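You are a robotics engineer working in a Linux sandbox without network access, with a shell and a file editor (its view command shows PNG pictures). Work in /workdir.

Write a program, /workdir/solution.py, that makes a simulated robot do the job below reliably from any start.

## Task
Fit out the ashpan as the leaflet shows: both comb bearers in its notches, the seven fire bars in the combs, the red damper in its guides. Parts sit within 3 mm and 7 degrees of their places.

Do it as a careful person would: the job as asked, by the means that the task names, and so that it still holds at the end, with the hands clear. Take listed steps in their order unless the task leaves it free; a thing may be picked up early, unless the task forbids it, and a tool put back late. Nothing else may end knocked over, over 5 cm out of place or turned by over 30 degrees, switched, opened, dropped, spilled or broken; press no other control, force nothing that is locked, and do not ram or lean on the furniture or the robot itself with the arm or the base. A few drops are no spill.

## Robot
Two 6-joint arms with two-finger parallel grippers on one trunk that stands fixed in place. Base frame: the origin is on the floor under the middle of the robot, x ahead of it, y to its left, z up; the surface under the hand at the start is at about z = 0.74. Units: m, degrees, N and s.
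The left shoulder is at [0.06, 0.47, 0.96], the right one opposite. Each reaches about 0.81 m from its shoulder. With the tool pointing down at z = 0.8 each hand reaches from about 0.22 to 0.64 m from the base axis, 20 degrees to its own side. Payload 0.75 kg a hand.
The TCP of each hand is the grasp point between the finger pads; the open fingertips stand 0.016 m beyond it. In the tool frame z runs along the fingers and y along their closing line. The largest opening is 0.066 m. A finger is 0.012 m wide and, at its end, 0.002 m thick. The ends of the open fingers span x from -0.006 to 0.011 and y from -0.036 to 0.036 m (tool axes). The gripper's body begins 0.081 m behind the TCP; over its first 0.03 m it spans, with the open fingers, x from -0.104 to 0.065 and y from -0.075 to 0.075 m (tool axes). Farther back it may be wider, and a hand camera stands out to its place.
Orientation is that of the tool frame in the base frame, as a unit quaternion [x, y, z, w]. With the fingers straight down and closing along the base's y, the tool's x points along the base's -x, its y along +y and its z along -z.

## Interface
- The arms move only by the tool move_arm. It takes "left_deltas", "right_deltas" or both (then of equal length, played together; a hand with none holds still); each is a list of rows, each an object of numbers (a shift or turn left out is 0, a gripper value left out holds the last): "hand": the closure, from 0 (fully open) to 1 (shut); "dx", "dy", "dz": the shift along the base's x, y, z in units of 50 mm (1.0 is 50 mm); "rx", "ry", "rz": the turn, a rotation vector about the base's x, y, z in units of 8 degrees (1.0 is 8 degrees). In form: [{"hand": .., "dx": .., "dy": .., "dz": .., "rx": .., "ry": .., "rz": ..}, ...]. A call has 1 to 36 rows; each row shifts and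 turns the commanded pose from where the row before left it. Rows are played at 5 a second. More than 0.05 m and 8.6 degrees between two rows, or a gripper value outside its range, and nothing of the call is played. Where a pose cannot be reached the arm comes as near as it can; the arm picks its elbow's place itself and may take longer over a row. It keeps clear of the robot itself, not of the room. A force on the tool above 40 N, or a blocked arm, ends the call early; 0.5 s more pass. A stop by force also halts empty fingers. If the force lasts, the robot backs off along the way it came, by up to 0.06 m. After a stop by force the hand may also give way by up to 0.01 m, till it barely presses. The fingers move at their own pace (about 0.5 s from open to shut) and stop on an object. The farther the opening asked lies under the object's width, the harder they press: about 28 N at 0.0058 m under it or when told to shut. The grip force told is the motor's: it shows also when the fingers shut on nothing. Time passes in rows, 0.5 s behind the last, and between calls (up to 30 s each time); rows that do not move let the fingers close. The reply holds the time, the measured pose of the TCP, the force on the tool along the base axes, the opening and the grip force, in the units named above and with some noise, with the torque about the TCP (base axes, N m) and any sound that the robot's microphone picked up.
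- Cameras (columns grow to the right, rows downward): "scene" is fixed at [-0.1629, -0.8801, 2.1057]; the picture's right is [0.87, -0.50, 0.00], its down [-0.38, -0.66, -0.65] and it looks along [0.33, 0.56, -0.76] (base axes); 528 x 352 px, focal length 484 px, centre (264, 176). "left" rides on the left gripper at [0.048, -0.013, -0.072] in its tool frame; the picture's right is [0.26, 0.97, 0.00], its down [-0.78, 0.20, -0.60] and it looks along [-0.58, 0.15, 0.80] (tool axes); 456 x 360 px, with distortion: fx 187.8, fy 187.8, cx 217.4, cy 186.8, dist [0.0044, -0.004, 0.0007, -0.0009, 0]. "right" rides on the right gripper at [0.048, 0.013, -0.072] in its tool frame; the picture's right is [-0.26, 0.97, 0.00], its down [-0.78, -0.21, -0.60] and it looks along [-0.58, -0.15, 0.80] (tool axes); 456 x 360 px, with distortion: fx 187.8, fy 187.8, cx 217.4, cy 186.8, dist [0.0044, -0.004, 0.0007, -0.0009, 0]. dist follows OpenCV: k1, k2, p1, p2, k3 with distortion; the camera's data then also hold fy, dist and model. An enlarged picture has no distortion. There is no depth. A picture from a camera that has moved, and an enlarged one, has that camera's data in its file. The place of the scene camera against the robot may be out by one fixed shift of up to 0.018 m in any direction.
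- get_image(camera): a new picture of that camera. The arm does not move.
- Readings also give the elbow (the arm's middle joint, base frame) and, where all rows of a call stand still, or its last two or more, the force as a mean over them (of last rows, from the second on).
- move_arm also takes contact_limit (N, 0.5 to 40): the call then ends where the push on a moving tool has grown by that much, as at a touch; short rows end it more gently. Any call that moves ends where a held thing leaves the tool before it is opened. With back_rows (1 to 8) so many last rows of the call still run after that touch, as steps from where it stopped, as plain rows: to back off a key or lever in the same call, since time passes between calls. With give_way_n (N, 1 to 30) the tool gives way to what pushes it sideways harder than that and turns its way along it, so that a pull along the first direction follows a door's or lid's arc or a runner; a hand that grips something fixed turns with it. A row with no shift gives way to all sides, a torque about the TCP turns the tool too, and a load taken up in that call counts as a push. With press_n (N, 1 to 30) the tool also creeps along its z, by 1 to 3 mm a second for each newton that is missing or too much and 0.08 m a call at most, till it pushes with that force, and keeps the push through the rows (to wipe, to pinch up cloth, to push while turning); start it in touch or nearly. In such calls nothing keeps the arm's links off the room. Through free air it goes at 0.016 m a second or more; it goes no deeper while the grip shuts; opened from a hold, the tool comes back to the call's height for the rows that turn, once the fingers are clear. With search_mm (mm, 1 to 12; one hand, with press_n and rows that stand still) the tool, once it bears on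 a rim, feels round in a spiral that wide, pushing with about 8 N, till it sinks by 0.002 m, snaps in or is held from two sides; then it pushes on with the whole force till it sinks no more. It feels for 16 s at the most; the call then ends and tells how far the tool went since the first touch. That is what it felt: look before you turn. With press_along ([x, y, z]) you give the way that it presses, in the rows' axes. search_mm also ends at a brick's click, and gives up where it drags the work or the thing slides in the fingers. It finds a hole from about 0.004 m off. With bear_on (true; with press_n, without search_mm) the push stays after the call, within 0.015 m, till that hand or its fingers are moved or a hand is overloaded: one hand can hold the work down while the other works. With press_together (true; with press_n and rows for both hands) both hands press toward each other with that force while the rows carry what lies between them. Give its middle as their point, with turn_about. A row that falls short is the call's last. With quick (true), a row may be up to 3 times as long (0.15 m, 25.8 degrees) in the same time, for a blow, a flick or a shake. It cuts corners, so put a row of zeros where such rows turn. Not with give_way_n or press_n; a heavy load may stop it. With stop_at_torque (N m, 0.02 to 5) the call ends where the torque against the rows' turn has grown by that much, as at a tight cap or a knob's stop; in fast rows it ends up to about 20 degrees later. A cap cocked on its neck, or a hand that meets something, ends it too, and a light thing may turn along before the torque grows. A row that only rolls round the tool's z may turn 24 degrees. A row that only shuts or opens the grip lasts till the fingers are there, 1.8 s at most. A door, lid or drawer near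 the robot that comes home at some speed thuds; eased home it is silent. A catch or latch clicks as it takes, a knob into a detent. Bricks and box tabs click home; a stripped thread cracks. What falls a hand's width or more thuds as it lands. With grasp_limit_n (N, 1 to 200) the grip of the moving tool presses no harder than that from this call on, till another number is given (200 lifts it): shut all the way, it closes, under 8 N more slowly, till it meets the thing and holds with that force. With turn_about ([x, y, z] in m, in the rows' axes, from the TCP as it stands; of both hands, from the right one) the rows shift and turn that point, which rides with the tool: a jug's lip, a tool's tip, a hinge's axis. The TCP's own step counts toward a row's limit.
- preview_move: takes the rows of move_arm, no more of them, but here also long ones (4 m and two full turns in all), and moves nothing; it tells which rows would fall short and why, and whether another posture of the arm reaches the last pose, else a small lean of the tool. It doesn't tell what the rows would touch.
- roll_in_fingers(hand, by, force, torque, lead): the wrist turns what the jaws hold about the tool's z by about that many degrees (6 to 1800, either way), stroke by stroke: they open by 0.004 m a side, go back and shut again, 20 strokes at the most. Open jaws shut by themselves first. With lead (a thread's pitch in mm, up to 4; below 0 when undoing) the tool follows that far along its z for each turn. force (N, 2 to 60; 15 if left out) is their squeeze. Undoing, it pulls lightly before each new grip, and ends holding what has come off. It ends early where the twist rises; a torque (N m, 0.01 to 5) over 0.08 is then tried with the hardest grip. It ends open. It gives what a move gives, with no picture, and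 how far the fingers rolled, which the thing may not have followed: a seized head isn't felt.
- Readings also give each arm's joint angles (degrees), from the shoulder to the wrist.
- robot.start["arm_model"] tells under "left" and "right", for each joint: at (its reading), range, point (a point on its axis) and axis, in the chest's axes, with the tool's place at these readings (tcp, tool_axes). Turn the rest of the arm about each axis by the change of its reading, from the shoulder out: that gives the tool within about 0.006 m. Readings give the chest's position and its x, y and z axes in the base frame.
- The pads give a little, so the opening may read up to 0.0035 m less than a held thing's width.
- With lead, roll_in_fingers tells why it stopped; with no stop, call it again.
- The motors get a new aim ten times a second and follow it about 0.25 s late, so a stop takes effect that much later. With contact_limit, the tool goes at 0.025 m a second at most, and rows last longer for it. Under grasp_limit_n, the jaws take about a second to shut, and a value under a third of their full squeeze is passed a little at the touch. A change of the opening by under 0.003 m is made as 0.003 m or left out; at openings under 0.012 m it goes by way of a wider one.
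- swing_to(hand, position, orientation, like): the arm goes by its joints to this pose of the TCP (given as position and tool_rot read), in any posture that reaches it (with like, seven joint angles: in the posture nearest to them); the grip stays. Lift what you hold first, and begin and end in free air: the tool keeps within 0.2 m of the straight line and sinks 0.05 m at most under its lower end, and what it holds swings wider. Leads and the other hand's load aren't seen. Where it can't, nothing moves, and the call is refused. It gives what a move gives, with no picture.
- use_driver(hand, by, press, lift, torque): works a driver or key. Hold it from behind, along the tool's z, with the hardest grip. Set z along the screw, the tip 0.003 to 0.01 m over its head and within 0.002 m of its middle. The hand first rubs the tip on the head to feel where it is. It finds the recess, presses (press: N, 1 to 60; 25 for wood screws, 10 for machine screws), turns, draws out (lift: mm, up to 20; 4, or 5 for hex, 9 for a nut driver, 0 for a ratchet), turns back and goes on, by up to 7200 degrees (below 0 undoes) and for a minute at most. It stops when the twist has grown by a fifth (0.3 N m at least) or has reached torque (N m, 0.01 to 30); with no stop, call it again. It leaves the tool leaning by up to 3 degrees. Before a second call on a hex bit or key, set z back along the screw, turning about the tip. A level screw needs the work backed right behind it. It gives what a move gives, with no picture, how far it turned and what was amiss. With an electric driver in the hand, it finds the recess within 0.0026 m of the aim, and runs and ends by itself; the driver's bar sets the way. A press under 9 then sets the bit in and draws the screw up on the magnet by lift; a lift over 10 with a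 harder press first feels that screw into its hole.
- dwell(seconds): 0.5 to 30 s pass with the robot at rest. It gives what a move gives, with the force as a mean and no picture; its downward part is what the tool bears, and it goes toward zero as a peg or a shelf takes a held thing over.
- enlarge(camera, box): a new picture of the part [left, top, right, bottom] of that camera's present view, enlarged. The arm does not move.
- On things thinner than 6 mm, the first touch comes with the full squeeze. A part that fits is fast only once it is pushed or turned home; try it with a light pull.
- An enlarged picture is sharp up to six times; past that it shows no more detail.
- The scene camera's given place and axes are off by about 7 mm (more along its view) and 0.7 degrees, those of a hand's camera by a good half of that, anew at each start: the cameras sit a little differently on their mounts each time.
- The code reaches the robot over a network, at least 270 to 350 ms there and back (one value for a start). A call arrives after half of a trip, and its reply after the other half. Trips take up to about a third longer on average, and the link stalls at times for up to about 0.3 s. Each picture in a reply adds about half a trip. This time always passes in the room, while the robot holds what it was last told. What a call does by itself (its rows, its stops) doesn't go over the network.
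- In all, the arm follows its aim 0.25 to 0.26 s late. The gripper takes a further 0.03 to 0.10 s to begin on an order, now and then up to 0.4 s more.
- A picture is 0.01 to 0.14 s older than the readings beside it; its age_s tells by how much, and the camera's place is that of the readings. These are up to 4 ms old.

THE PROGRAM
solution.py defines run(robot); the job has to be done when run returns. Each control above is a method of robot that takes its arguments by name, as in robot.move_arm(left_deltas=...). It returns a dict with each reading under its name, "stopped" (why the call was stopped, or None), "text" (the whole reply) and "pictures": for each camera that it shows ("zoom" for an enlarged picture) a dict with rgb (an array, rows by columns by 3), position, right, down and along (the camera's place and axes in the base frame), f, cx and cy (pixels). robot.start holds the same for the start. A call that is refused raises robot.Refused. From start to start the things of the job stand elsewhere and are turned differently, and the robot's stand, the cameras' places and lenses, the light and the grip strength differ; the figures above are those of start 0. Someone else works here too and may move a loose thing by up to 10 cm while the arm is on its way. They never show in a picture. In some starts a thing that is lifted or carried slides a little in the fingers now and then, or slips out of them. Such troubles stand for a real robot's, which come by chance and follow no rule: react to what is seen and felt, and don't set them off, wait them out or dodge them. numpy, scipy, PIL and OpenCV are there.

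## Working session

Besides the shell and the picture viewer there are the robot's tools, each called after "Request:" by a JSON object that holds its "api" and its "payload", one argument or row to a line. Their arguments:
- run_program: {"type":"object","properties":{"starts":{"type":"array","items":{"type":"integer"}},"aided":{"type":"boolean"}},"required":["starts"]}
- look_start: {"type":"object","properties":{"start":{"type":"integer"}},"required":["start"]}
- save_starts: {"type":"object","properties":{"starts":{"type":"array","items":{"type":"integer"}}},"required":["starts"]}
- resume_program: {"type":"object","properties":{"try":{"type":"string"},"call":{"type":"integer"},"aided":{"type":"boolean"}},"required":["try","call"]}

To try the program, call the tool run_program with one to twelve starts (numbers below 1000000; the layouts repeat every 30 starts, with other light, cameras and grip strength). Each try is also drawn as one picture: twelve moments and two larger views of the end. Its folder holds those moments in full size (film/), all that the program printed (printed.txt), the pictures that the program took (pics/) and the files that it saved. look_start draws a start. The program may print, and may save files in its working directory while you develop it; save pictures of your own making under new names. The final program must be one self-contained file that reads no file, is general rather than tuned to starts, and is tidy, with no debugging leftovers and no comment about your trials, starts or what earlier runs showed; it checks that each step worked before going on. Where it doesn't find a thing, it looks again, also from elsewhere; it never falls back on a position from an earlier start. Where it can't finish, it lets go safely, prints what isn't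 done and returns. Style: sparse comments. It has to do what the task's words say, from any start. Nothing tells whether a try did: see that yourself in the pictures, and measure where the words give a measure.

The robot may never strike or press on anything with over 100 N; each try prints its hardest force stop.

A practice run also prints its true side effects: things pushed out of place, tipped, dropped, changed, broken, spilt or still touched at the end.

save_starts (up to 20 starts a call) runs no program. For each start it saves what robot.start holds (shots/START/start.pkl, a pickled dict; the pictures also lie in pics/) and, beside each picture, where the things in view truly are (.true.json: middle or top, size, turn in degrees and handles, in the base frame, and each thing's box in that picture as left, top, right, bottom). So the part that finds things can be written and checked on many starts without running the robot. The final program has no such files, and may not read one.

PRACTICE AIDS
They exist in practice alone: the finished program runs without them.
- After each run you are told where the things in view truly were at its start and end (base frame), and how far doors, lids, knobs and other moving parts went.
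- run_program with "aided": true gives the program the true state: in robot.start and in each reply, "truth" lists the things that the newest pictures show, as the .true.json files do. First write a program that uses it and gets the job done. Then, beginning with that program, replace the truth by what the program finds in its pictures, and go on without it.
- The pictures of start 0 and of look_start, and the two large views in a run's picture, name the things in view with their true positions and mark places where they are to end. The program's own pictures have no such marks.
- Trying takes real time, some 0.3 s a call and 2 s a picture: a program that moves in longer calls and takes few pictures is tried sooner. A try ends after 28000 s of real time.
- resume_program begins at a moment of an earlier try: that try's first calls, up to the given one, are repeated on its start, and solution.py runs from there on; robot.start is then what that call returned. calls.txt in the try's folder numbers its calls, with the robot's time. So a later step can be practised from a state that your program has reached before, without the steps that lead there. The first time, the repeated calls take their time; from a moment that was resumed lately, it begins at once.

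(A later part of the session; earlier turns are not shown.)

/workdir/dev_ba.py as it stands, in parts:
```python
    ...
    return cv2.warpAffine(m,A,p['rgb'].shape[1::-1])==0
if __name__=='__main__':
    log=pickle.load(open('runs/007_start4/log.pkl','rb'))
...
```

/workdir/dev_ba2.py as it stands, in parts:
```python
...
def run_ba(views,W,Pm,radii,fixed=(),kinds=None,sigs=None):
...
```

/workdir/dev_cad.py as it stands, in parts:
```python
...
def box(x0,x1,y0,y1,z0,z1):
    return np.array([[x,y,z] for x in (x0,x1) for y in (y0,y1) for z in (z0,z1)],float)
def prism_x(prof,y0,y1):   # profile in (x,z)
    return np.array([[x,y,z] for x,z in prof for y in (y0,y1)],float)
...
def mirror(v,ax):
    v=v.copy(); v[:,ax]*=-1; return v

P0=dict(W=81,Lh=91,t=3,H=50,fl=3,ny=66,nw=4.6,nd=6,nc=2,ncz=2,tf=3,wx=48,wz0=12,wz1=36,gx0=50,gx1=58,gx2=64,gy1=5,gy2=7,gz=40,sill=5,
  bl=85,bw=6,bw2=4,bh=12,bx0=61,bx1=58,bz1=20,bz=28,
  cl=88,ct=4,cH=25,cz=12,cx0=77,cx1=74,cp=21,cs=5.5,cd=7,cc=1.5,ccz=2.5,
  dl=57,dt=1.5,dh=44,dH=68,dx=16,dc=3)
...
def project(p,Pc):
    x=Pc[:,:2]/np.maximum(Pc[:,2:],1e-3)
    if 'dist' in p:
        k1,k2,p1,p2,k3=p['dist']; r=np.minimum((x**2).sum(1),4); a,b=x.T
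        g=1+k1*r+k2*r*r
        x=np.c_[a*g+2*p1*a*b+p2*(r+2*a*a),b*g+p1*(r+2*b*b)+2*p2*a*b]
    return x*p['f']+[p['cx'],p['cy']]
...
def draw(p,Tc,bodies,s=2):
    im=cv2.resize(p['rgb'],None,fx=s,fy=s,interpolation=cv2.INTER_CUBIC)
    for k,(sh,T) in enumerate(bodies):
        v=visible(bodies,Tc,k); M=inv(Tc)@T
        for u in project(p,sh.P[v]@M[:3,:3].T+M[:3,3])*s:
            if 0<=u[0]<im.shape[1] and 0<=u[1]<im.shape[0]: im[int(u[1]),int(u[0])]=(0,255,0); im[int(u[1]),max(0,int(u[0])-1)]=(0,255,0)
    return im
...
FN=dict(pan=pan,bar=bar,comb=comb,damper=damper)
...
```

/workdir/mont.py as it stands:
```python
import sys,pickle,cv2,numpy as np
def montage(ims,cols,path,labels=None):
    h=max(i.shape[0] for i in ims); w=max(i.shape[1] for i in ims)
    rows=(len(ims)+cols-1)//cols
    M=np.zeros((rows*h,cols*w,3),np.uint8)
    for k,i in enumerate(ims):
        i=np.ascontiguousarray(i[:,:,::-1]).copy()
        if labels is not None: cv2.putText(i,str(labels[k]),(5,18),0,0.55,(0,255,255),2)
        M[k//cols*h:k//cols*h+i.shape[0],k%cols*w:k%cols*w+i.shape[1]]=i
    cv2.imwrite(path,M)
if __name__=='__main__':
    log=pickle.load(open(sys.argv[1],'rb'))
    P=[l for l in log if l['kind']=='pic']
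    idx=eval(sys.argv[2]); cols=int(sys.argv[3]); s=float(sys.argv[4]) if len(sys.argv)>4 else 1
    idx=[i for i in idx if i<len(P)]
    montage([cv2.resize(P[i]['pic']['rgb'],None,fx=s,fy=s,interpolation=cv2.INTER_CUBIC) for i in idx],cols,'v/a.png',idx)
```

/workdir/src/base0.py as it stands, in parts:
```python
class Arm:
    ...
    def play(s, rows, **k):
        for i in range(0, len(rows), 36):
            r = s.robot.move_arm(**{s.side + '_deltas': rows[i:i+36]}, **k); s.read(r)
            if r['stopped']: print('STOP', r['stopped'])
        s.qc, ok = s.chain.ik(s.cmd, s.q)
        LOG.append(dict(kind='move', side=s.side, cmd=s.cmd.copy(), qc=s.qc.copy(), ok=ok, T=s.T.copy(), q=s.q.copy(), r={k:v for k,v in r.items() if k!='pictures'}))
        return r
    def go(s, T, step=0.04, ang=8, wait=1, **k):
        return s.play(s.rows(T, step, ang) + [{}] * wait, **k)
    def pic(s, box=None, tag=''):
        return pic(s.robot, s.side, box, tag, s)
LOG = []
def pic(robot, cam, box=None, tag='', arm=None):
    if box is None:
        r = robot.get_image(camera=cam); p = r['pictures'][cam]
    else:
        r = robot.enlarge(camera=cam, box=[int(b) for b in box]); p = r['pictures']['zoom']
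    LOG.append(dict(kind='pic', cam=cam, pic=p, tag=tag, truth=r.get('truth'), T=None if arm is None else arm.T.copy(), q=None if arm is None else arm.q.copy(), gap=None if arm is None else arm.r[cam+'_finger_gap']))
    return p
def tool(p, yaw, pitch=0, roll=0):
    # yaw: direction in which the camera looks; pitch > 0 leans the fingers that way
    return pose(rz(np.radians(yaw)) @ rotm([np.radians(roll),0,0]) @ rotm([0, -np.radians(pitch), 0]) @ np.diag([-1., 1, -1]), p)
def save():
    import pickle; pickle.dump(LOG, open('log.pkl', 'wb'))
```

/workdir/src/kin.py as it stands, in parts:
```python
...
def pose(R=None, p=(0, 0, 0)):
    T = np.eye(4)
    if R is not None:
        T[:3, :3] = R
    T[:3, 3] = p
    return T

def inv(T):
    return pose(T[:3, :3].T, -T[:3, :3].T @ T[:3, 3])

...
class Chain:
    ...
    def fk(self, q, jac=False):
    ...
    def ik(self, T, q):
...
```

View /workdir/v/a.png

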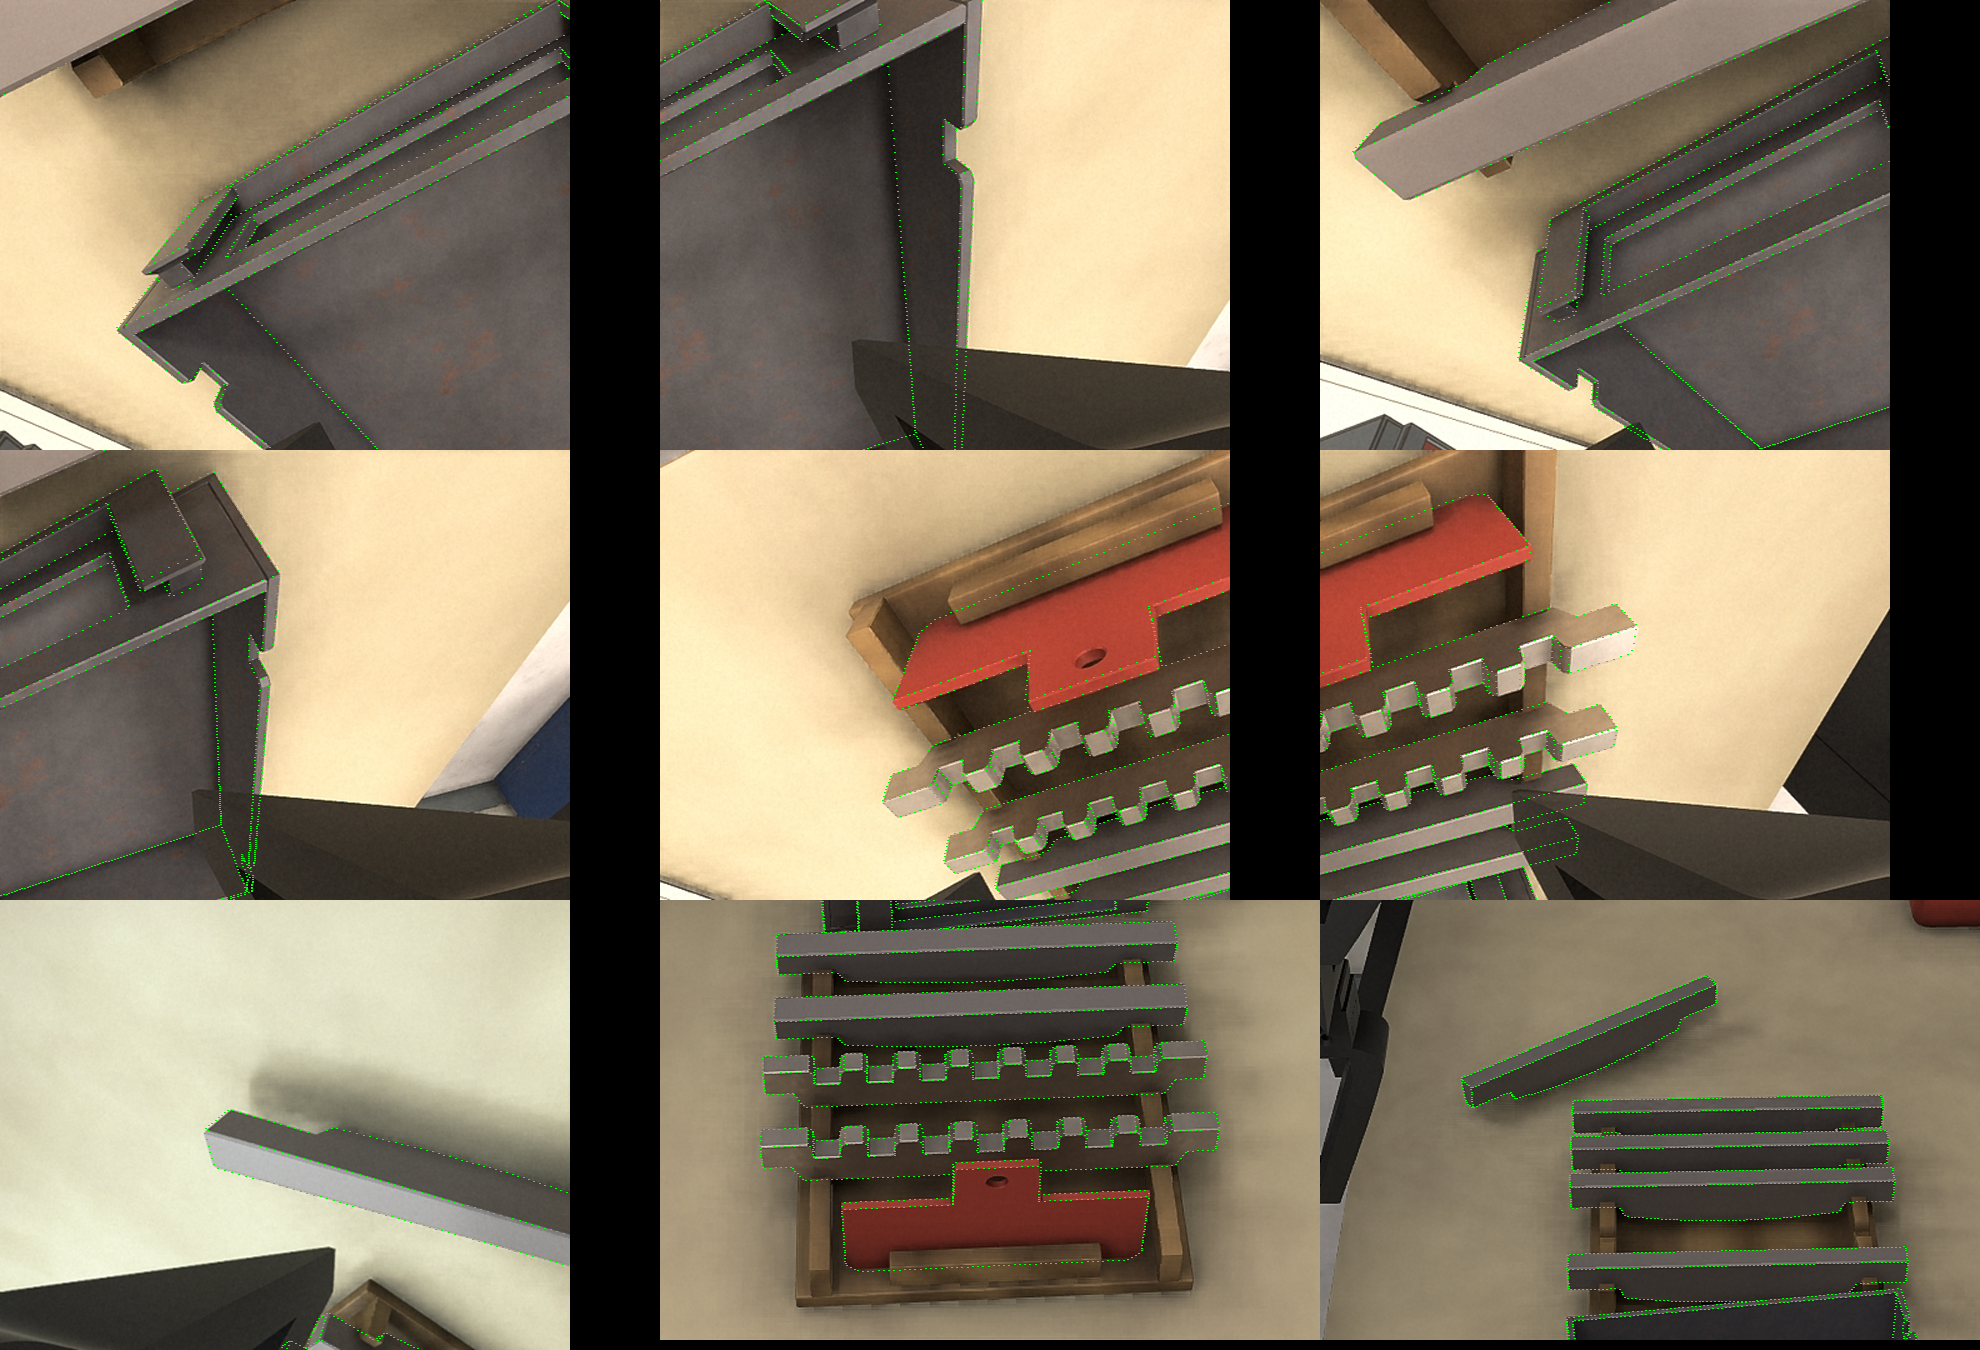

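```bash
cd /workdir; cat > dev_rect.py <<'E'
from dev_ba import *
def rect(p,Tc,T,o,a,b,ra,rb,s=8,gain=1.0,grid=5):
    A,Bv=np.meshgrid(np.arange(ra[0],ra[1],1/s)+.5/s,np.arange(rb[1],rb[0],-1/s)-.5/s)
    P=(np.array(o)+A[...,None]*np.array(a)+Bv[...,None]*np.array(b)).reshape(-1,3)/1000
    M=inv(Tc)@T; u=(project(p,P@M[:3,:3].T+M[:3,3])-.5).reshape(*A.shape,2).astype(np.float32)
    im=np.clip(cv2.remap(p['rgb'],u,None,cv2.INTER_CUBIC)*gain,0,255).astype(np.uint8)
    for x in range(int(np.ceil(ra[0]/grid))*grid,int(ra[1]),grid):
        for y in range(int(np.ceil(rb[0]/grid))*grid,int(rb[1])+1,grid):
            cv2.circle(im,(int((x-ra[0])*s),int((rb[1]-y)*s)),1,(0,255,0),-1)
        if x%(2*grid)==0: cv2.putText(im,str(x),(int((x-ra[0])*s)-8,im.shape[0]-3),0,.4,(0,255,255),1)
    for y in range(int(np.ceil(rb[0]/grid))*grid,int(rb[1])+1,grid):
        if y%(2*grid)==0: cv2.putText(im,str(y),(0,int((rb[1]-y)*s)+4),0,.4,(0,255,255),1)
    return im
if __name__=='__main__':
    views,W,Pm=pickle.load(open('ba1.pkl','rb'))
    def R(vi,j,b,*a,**k):
        v=views[vi];pic=v['pics'][j]; return rect(pic.p,v['E']@pic.T0,W[b][1],*a,**k)
    X,Y,Z=np.eye(3)
    ims=[R(10,1,2,[0,-4,0],X,Z,(0,95),(-30,6),9,1.3),R(9,2,2,[0,-4,0],X,Z,(-95,0),(-30,6),9,1.3),
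     R(-1,1,8,[0,-6,0],X,[0,.13,0]*np.array(-1)+Z,(-95,95),(-34,6),4.5,1.6),R(-1,2,7,[0,-6,0],X,[0,.13,0]*np.array(-1)+Z,(-95,95),(-34,6),4.5,1.6),
     R(3,2,0,[-78,0,0],Y,Z,(-100,-5),(20,58),9,1.5),R(4,2,0,[0,-98,0],X,Z,(-90,5),(12,52),9,1.8),
     R(-1,1,10,[0,-1.5,0],X,Z,(-80,80),(-75,-30),5.3,1.3),R(3,1,0,[51,0,0],Y,Z,(-125,-70),(25,50),15,1.8)]
    montage(ims,2,'v/a.png')
E
python3 dev_rect.py
```

```text
(no output)
```

View /workdir/v/a.png

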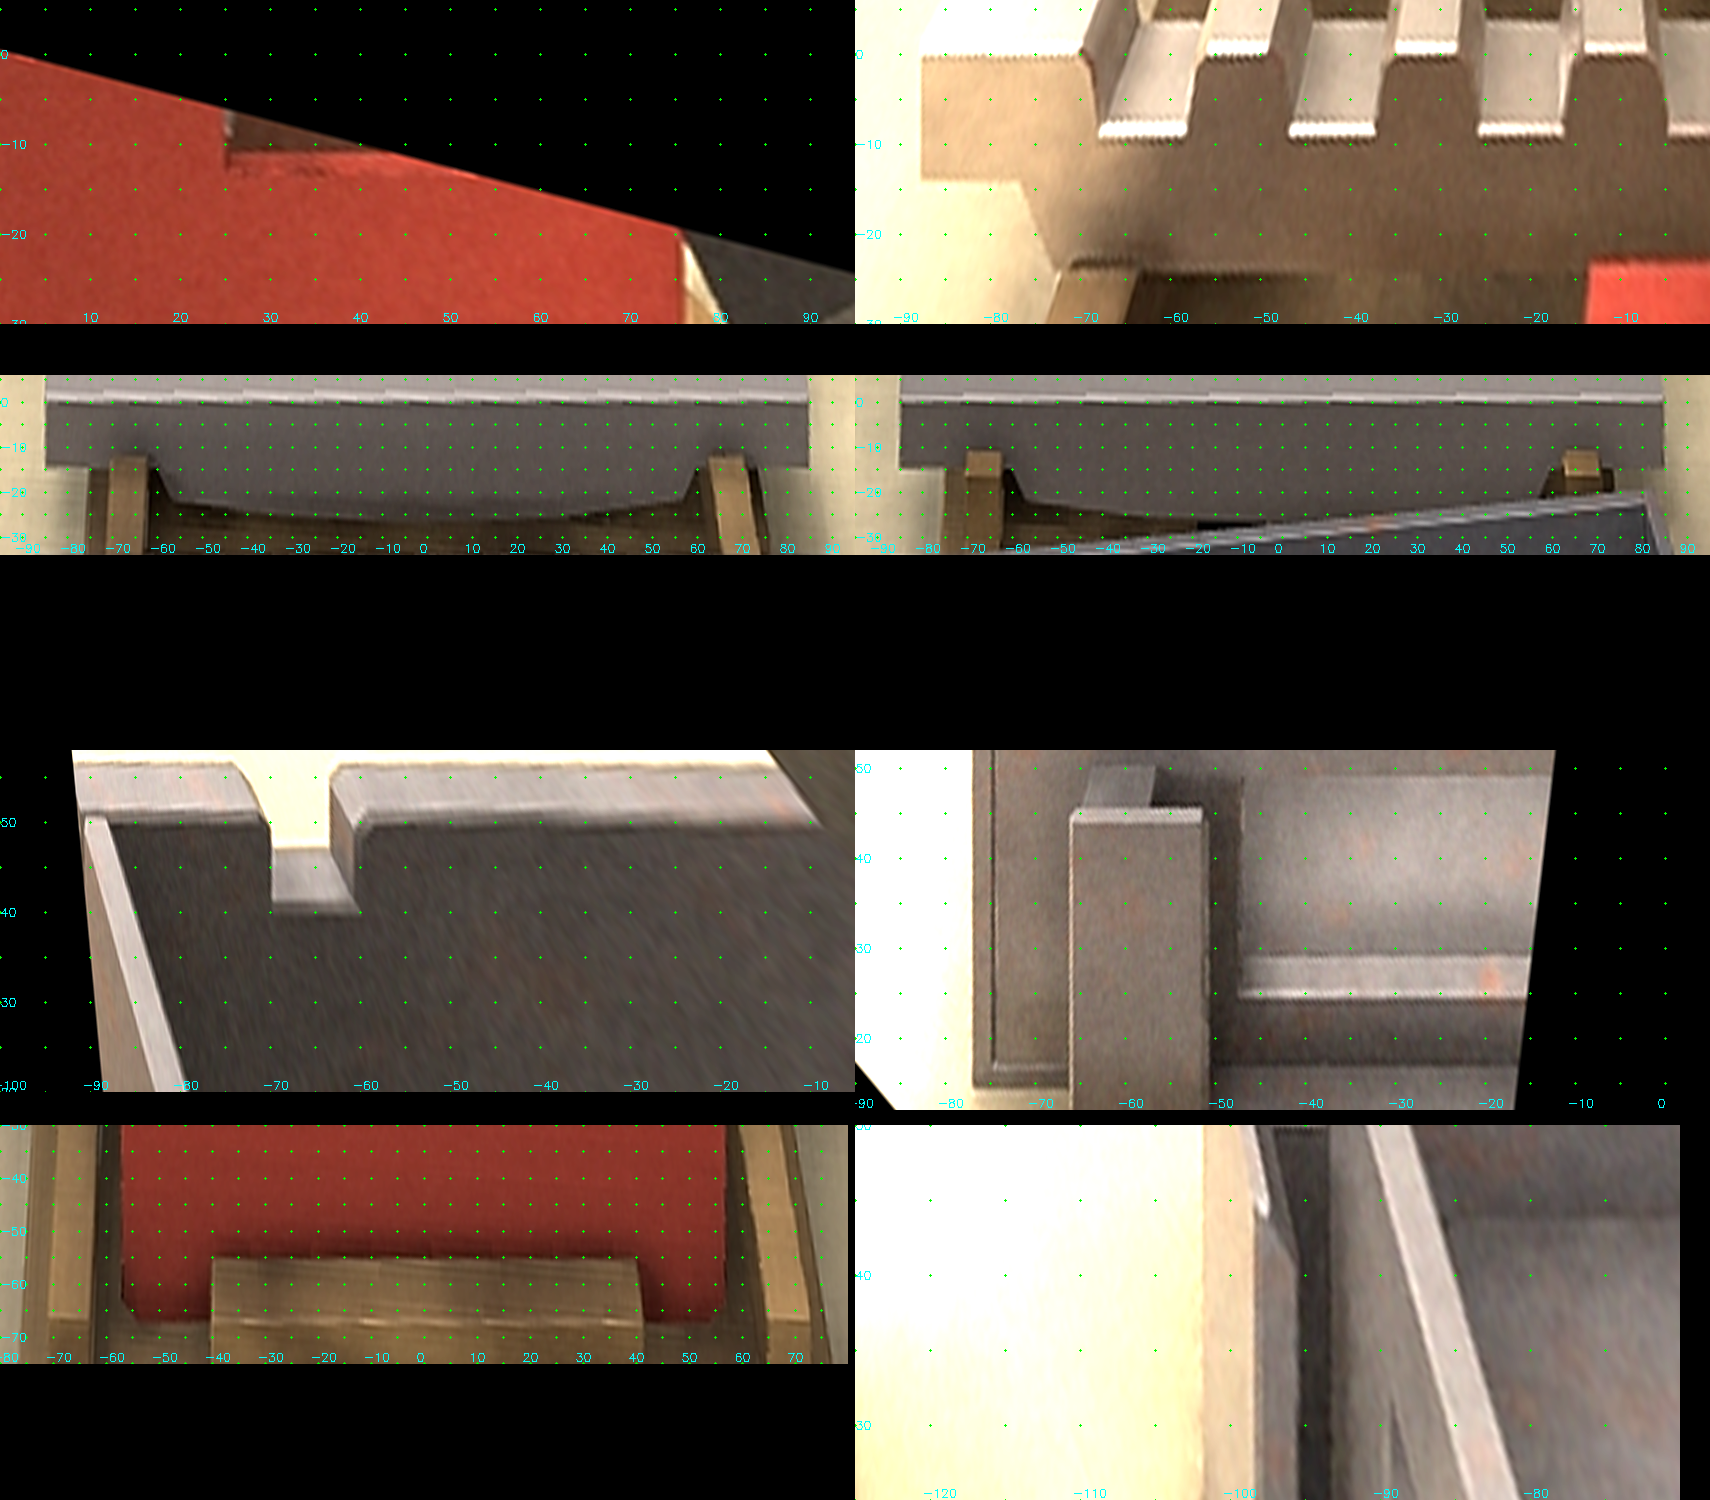

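```bash
cd /workdir; cat >> dev_cad.py <<'E'
P0.update(cs2=5.75,rH=28,rs=23,rx0=63,rx1=71,rw=5,rc=1.5,rl=80,rL=85,gz2=44)
def comb(p):
    t,d,s,c,cz,s2=p['ct'],p['cd'],p['cs'],p['cc'],p['ccz'],p['cs2']; cp=p['cp']
    out=[prism_x([(-p['cx0'],-p['cz']),(p['cx0'],-p['cz']),(p['cx1'],-p['cH']),(-p['cx1'],-p['cH'])],-t,t),box(-p['cl'],p['cl'],-t,t,-p['cz'],-d)]
    for k in range(-3,3):
        a,b=k*cp,(k+1)*cp
        out.append(prism_x([(a+s,-d),(b-s,-d),(b-s2,-cz),(b-s2-c,0),(a+s2+c,0),(a+s2,-cz)],-t,t))
    a=3*cp
    e=prism_x([(a+s,-d),(p['cl'],-d),(p['cl'],0),(a+s2+c,0),(a+s2,-cz)],-t,t)
    return out+[e,mirror(e,0)]
FN['comb']=comb
E
cat > dev_ba3.py <<'E'
from dev_ba2 import *
from dev_rect import rect
views,W,Pm=pickle.load(open('ba1.pkl','rb'))
for k in P0:
    if k[0] in 'rk' or k not in Pm: Pm[k]=P0[k]
Pm.update(cs=4.75,cc=1.3,ccz=1.5,cz=14,cH=25,dH=68,dh=44,dc=3.5,bz=28,bw2=2.5)
W+= [('rack',pose(None,[.445,.147,.74])),('rack',pose(None,[.445,-.257,.74]))]
B=run_ba(views,W,Pm,[5,4,4,3,3,2,2,2],fixed=('dH','cH','bz'))
pickle.dump((views,W,Pm),open('ba2.pkl','wb'))
ims=[]
for vi,j in ((16,1),(16,2),(7,1),(8,1),(9,1),(12,1),(6,1),(-1,1),(-1,2)):
    v=views[vi];pic=v['pics'][j]; ims.append(draw(pic.p,v['E']@pic.T0,B,1.25)[:,:570])
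montage(ims,3,'v/a.png')
E
time python3 dev_ba3.py
```

```text
5 rms 0.932 25339.0
4 rms 0.659 25251.0
4 rms 0.611 25326.0
3 rms 0.491 25005.0
3 rms 0.48 25218.0
2 rms 0.407 24252.0
2 rms 0.401 24371.0
2 rms 0.4 24576.0
W=80.97(0.03) Lh=90.96(0.03) t=2.75(0.02) H=50.04(0.03) fl=3.12(0.05) ny=64.95(0.05) nw=4.78(0.05) nd=10.10(0.09) nc=1.36(0.11) ncz=1.68(0.21) tf=2.82(0.02) wx=48.23(0.05) wz0=11.99(0.05) wz1=38.62(0.05) gx0=51.11(0.04) gx1=57.77(0.13) gx2=66.08(0.05) gy1=4.66(0.05) gy2=7.08(0.02) gz=42.74(0.09) sill=3.48(0.05) bl=85.03(0.04) bw=5.92(0.01) bw2=1.94(0.02) bh=15.21(0.07) bx0=59.95(0.20) bx1=56.91(0.22) bz1=22.44(0.12) cl=88.02(0.05) ct=3.86(0.01) cz=14.69(0.11) cx0=76.84(0.18) cx1=72.57(0.19) cp=21.02(0.01) cs=4.47(0.02) cd=9.03(0.04) cc=3.84(0.85) ccz=-0.12(0.06) dl=56.84(0.05) dt=1.42(0.02) dh=44.12(0.06) dx=15.92(0.06) dc=4.11(0.34) rW=75.94(0.04) rL=84.01(0.04) rb=7.99(0.05) rx0=62.18(0.03) rx1=69.99(0.03) rH=27.90(0.04) rs=21.68(0.12) rw=4.34(0.06) rc=2.29(0.06) rl=77.98(0.04) kx=40.00(1.50) ky0=2.50(1.50) ky1=10.00(1.50) kH=20.00(1.50) rw2=5.00(1.50) rs2=35.00(1.50) cs2=6.91(0.02) gz2=44.00(1.50)
pan [450.4 -57.6 740. ] [-0.   -0.    5.46]
comb [ 444.9 -257.1  787.1] [0.06 0.01 0.01]
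comb [ 444.9 -290.2  787.1] [0.04 0.   0.  ]
bar [445.1 213.  778. ] [ 0.01  0.02 -0.03]
bar [445.1 180.2 777.9] [ 0.01  0.01 -0.02]
bar [445.  147.2 777.9] [0.02 0.01 0.03]
bar [369.1 303.2 768. ] [ 0.36 -2.23 33.43]
bar [445.1  81.2 777.7] [ 0.04  0.   -0.06]
bar [ 445.  -191.1  777.7] [ 0.01  0.   -0.02]
bar [ 445.  -224.1  777.7] [-0.01 -0.02 -0.01]
damper [ 444.9 -323.2  816.1] [0.03 0.01 0.04]
rack [445.  147.5 740. ] [-0. -0. -0.]
rack [ 444.9 -257.1  740. ] [-0. -0.  0.]
real	0m14.799s
user	0m26.965s
sys	0m0.573s
```

View /workdir/v/a.png

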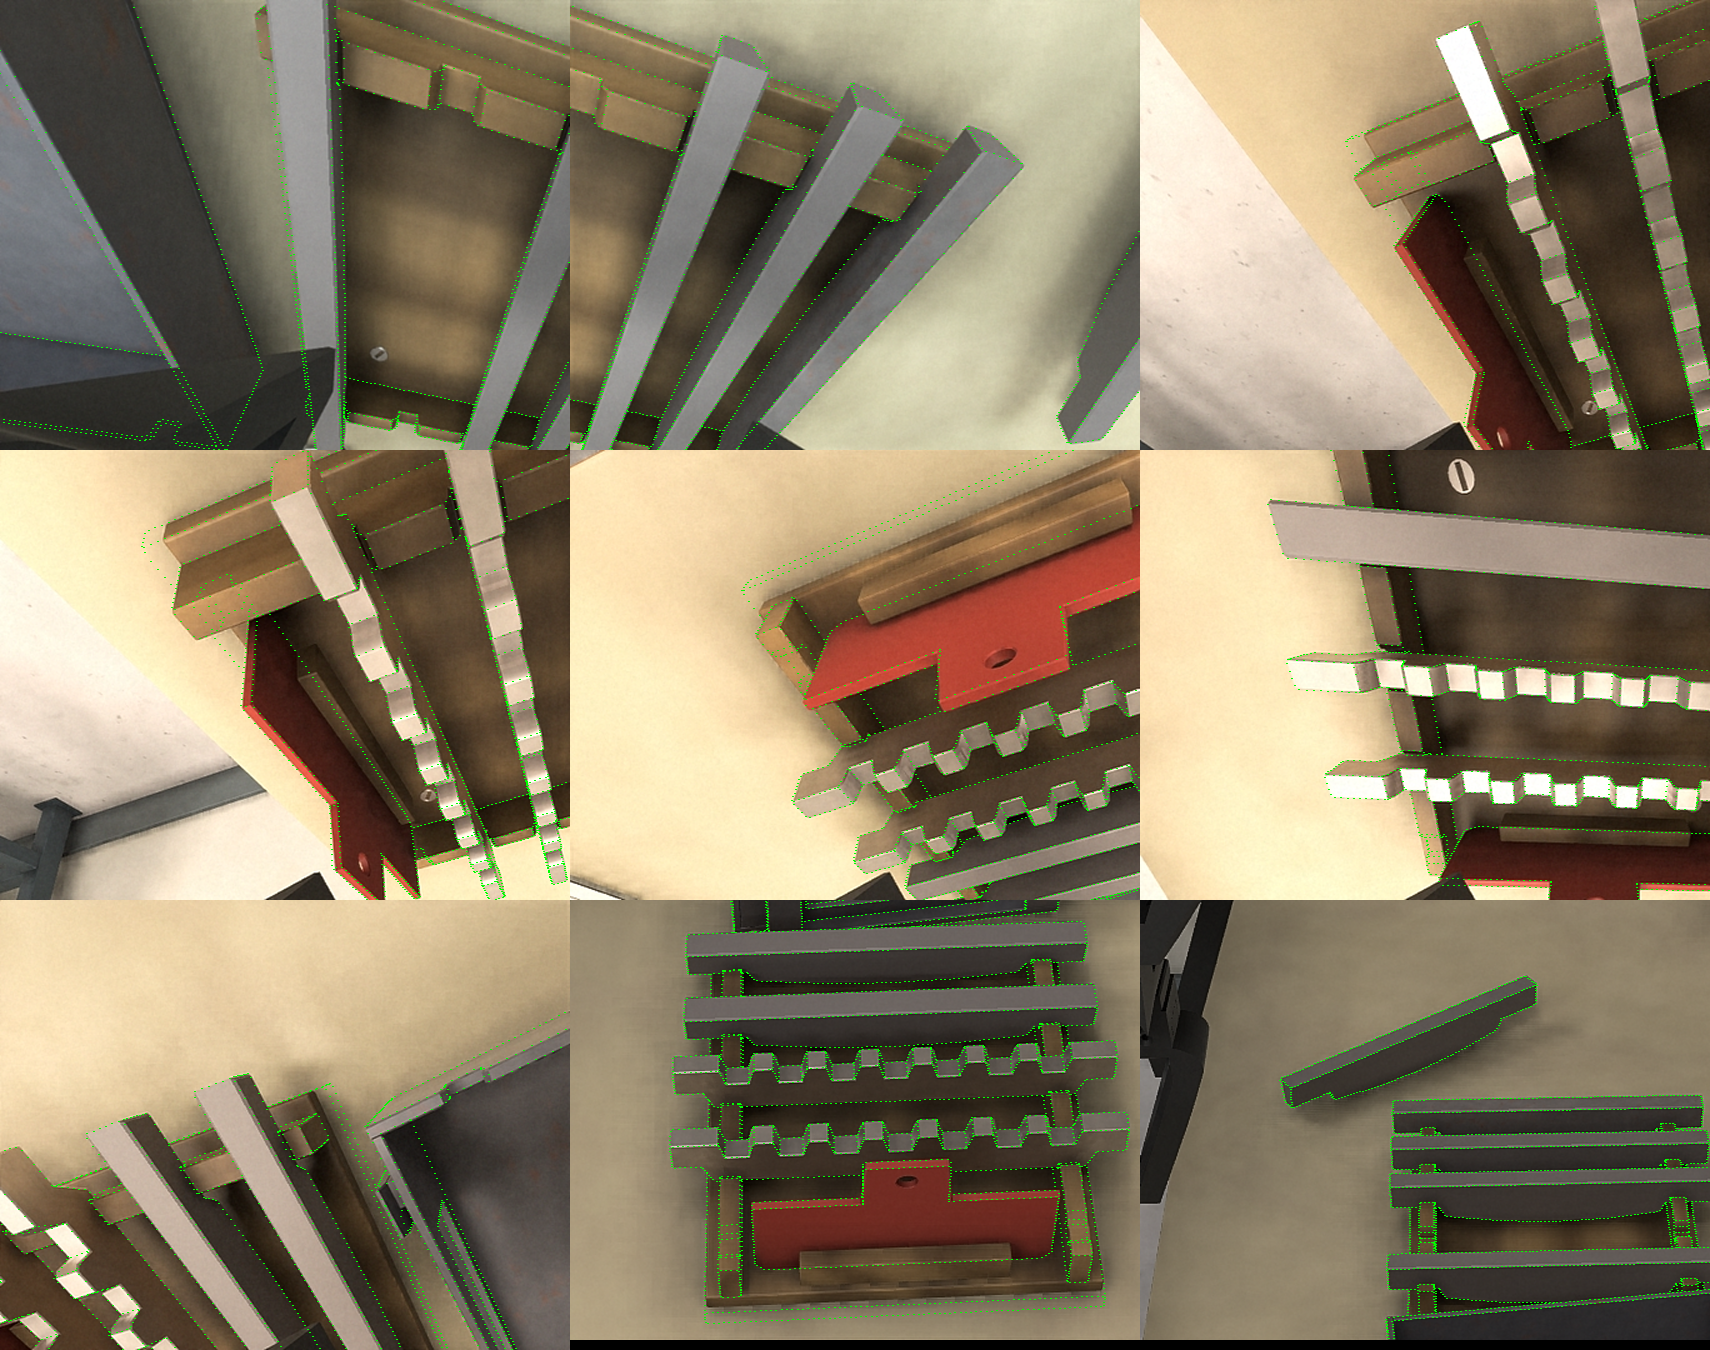

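```bash
cd /workdir; cat > src/e3.py <<'E'
def run(robot):
    L, R = Arm(robot, 'left'), Arm(robot, 'right')
    LOG.append(dict(kind='start', start=robot.start))
    L.go(tool([0.40,0.42,0.92],0,-25)); R.go(tool([0.40,-0.30,0.95],-20,-25))
    for a in (L,R):
        for h in (0,0.3,0.6,0.82,0.95,1):
            a.play([{'hand':h},{}]); a.pic(tag='finger'); a.pic((103,97,331,277),'fingerzoom')
        a.play([{'hand':0.7}])
    R.go(tool([0.33,-0.35,1.0],0))
    L.go(tool([0.42,0.05,0.92],0))
    p=robot.start['pictures']['scene']
    def zoom_at(P,half):
        d=np.array(P)-p['position']; z=d@p['along']
        u,v=p['cx']+p['f']*(d@p['right'])/z, p['cy']+p['f']*(d@p['down'])/z; r=half*p['f']/z
        pic(robot,'scene',[max(0,u-1.5*r),max(0,v-r),u+1.5*r,v+r],'ext',None); LOG[-1]['T']=L.T.copy()
    for yaw,pitch,roll in ((0,0,-40),(0,0,40),(90,40,0),(-90,-40,0)):
        T=tool([0.42,0.1,0.90],yaw,pitch,roll); q,ok=L.chain.ik(T,L.q); print(ok,np.degrees(q).round())
        if ok:
            L.go(T); zoom_at(T[:3,3]-0.08*T[:3,2],0.13); zoom_at(T[:3,3]-0.02*T[:3,2],0.05)
    L.go(tool([0.33,0.35,1.0],0))
    R.go(tool([0.43,-0.10,0.87],0,12))
    q0=R.qc.copy()
    for j in range(6):
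        A=[1.5,1.5,1.5,4,3,3][j]
        for f in (1,0,-.1,-.2,-.3,-.5,-1,0,.1,.2,.3,.5,0):
            q=q0.copy(); q[j]+=np.radians(A*f); R.go(R.chain.fk(q),wait=1); LOG[-1]['j']=j; R.pic(tag='hyst')
    R.go(tool([0.43,-0.10,0.90],0,12))
    R.go(tool([0.43,-0.10,0.87],0,12),wait=0)
    for i in range(8):
        r=robot.dwell(seconds=[.5,.5,1,1,2,4,8,8][i]); print(r['time'],r['right_position'],r['right_joint angles'],r['right_mean force'])
    save()
E
cat src/kin.py src/base0.py src/e3.py > solution.py
```

```text
(no output)
```

Request:
{"api": "run_program", "payload": {
  "starts": [4],
  "aided": true
}}

```text
start 4: the program ran to its end; ended at 235 s after 213 calls; force stops 0; side effects: none; picture: runs/008_start4/film.png
truly, at the start (base frame, m): ashpan middle [0.451, -0.061, 0.765], turned 5.0 degrees; comb bearer middle [0.445, -0.257, 0.775], turned 0.0 degrees; comb bearer middle [0.445, -0.29, 0.775], turned 0.0 degrees; fire bar middle [0.445, 0.213, 0.764], turned 0.0 degrees; fire bar middle [0.445, 0.18, 0.764], turned 0.0 degrees; fire bar middle [0.445, 0.147, 0.764], turned 0.0 degrees; fire bar middle [0.369, 0.304, 0.754], turned 33.0 degrees; fire bar middle [0.445, 0.081, 0.764], turned 0.0 degrees; fire bar middle [0.445, -0.191, 0.764], turned 0.0 degrees; fire bar middle [0.445, -0.224, 0.764], turned 0.0 degrees; damper slide middle [0.445, -0.323, 0.782], turned 0.0 degrees
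truly, at the end (base frame, m): ashpan middle [0.451, -0.061, 0.765], turned 5.0 degrees; comb bearer middle [0.445, -0.257, 0.775], turned 0.0 degrees; comb bearer middle [0.445, -0.29, 0.775], turned 0.0 degrees; fire bar middle [0.445, 0.213, 0.764], turned 0.0 degrees; fire bar middle [0.445, 0.18, 0.764], turned 0.0 degrees; fire bar middle [0.445, 0.147, 0.764], turned 0.0 degrees; fire bar middle [0.369, 0.304, 0.754], turned 33.0 degrees; fire bar middle [0.445, 0.081, 0.764], turned 0.0 degrees; fire bar middle [0.445, -0.191, 0.764], turned 0.0 degrees; fire bar middle [0.445, -0.224, 0.764], turned 0.0 degrees; damper slide middle [0.445, -0.323, 0.782], turned 0.0 degrees; firegrate leaflet middle [0.737, -0.086, 0.873], turned -69.0 degrees; scrap tray middle [0.625, 0.52, 0.754], turned -90.0 degrees
True [34. 24. 97. 49. 45.  2.]
False [ 54.  70.   2. -29. 126.  40.]
False [ 54.  60.  26. -26. 119. 137.]
False [ 54.  61.  25. -26. 120. -44.]
203.9 [0.4291, -0.1003, 0.8724] [48.4, 32.9, 0.0, 78.9, -10.1, 59.8, 52.3] [0.37, 0.26, 1.35]
205.3 [0.429, -0.1005, 0.872] [48.4, 33.0, 0.0, 79.0, -10.1, 59.8, 52.3] [0.1, 0.32, 1.13]
207.3 [0.4288, -0.1008, 0.8716] [48.4, 33.0, 0.0, 79.0, -10.1, 59.8, 52.3] [0.33, -0.05, 1.26]
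209.2 [0.4287, -0.101, 0.8712] [48.4, 33.0, 0.0, 79.1, -10.1, 59.8, 52.4] [0.45, 0.07, 0.84]
212.1 [0.4286, -0.1013, 0.8706] [48.4, 33.0, 0.0, 79.1, -10.1, 59.8, 52.4] [0.29, -0.01, 0.87]
217.1 [0.4282, -0.1017, 0.8697] [48.4, 33.1, 0.0, 79.2, -10.1, 59.8, 52.4] [0.15, -0.08, 0.76]
226.0 [0.4279, -0.1021, 0.8689] [48.4, 33.1, 0.0, 79.3, -10.2, 59.7, 52.4] [-0.1, -0.26, 0.64]
234.9 [0.4277, -0.1022, 0.8682] [48.4, 33.2, 0.0, 79.3, -10.2, 59.7, 52.5] [-0.15, -0.33, 0.52]
```

```bash
cd /workdir; python3 mont.py runs/008_start4/log.pkl "[0,4,6,10,1,5,7,11,12,16,18,22,24,26,28,30,25,27,29,31]" 4 0.9
```

```text
(no output)
```

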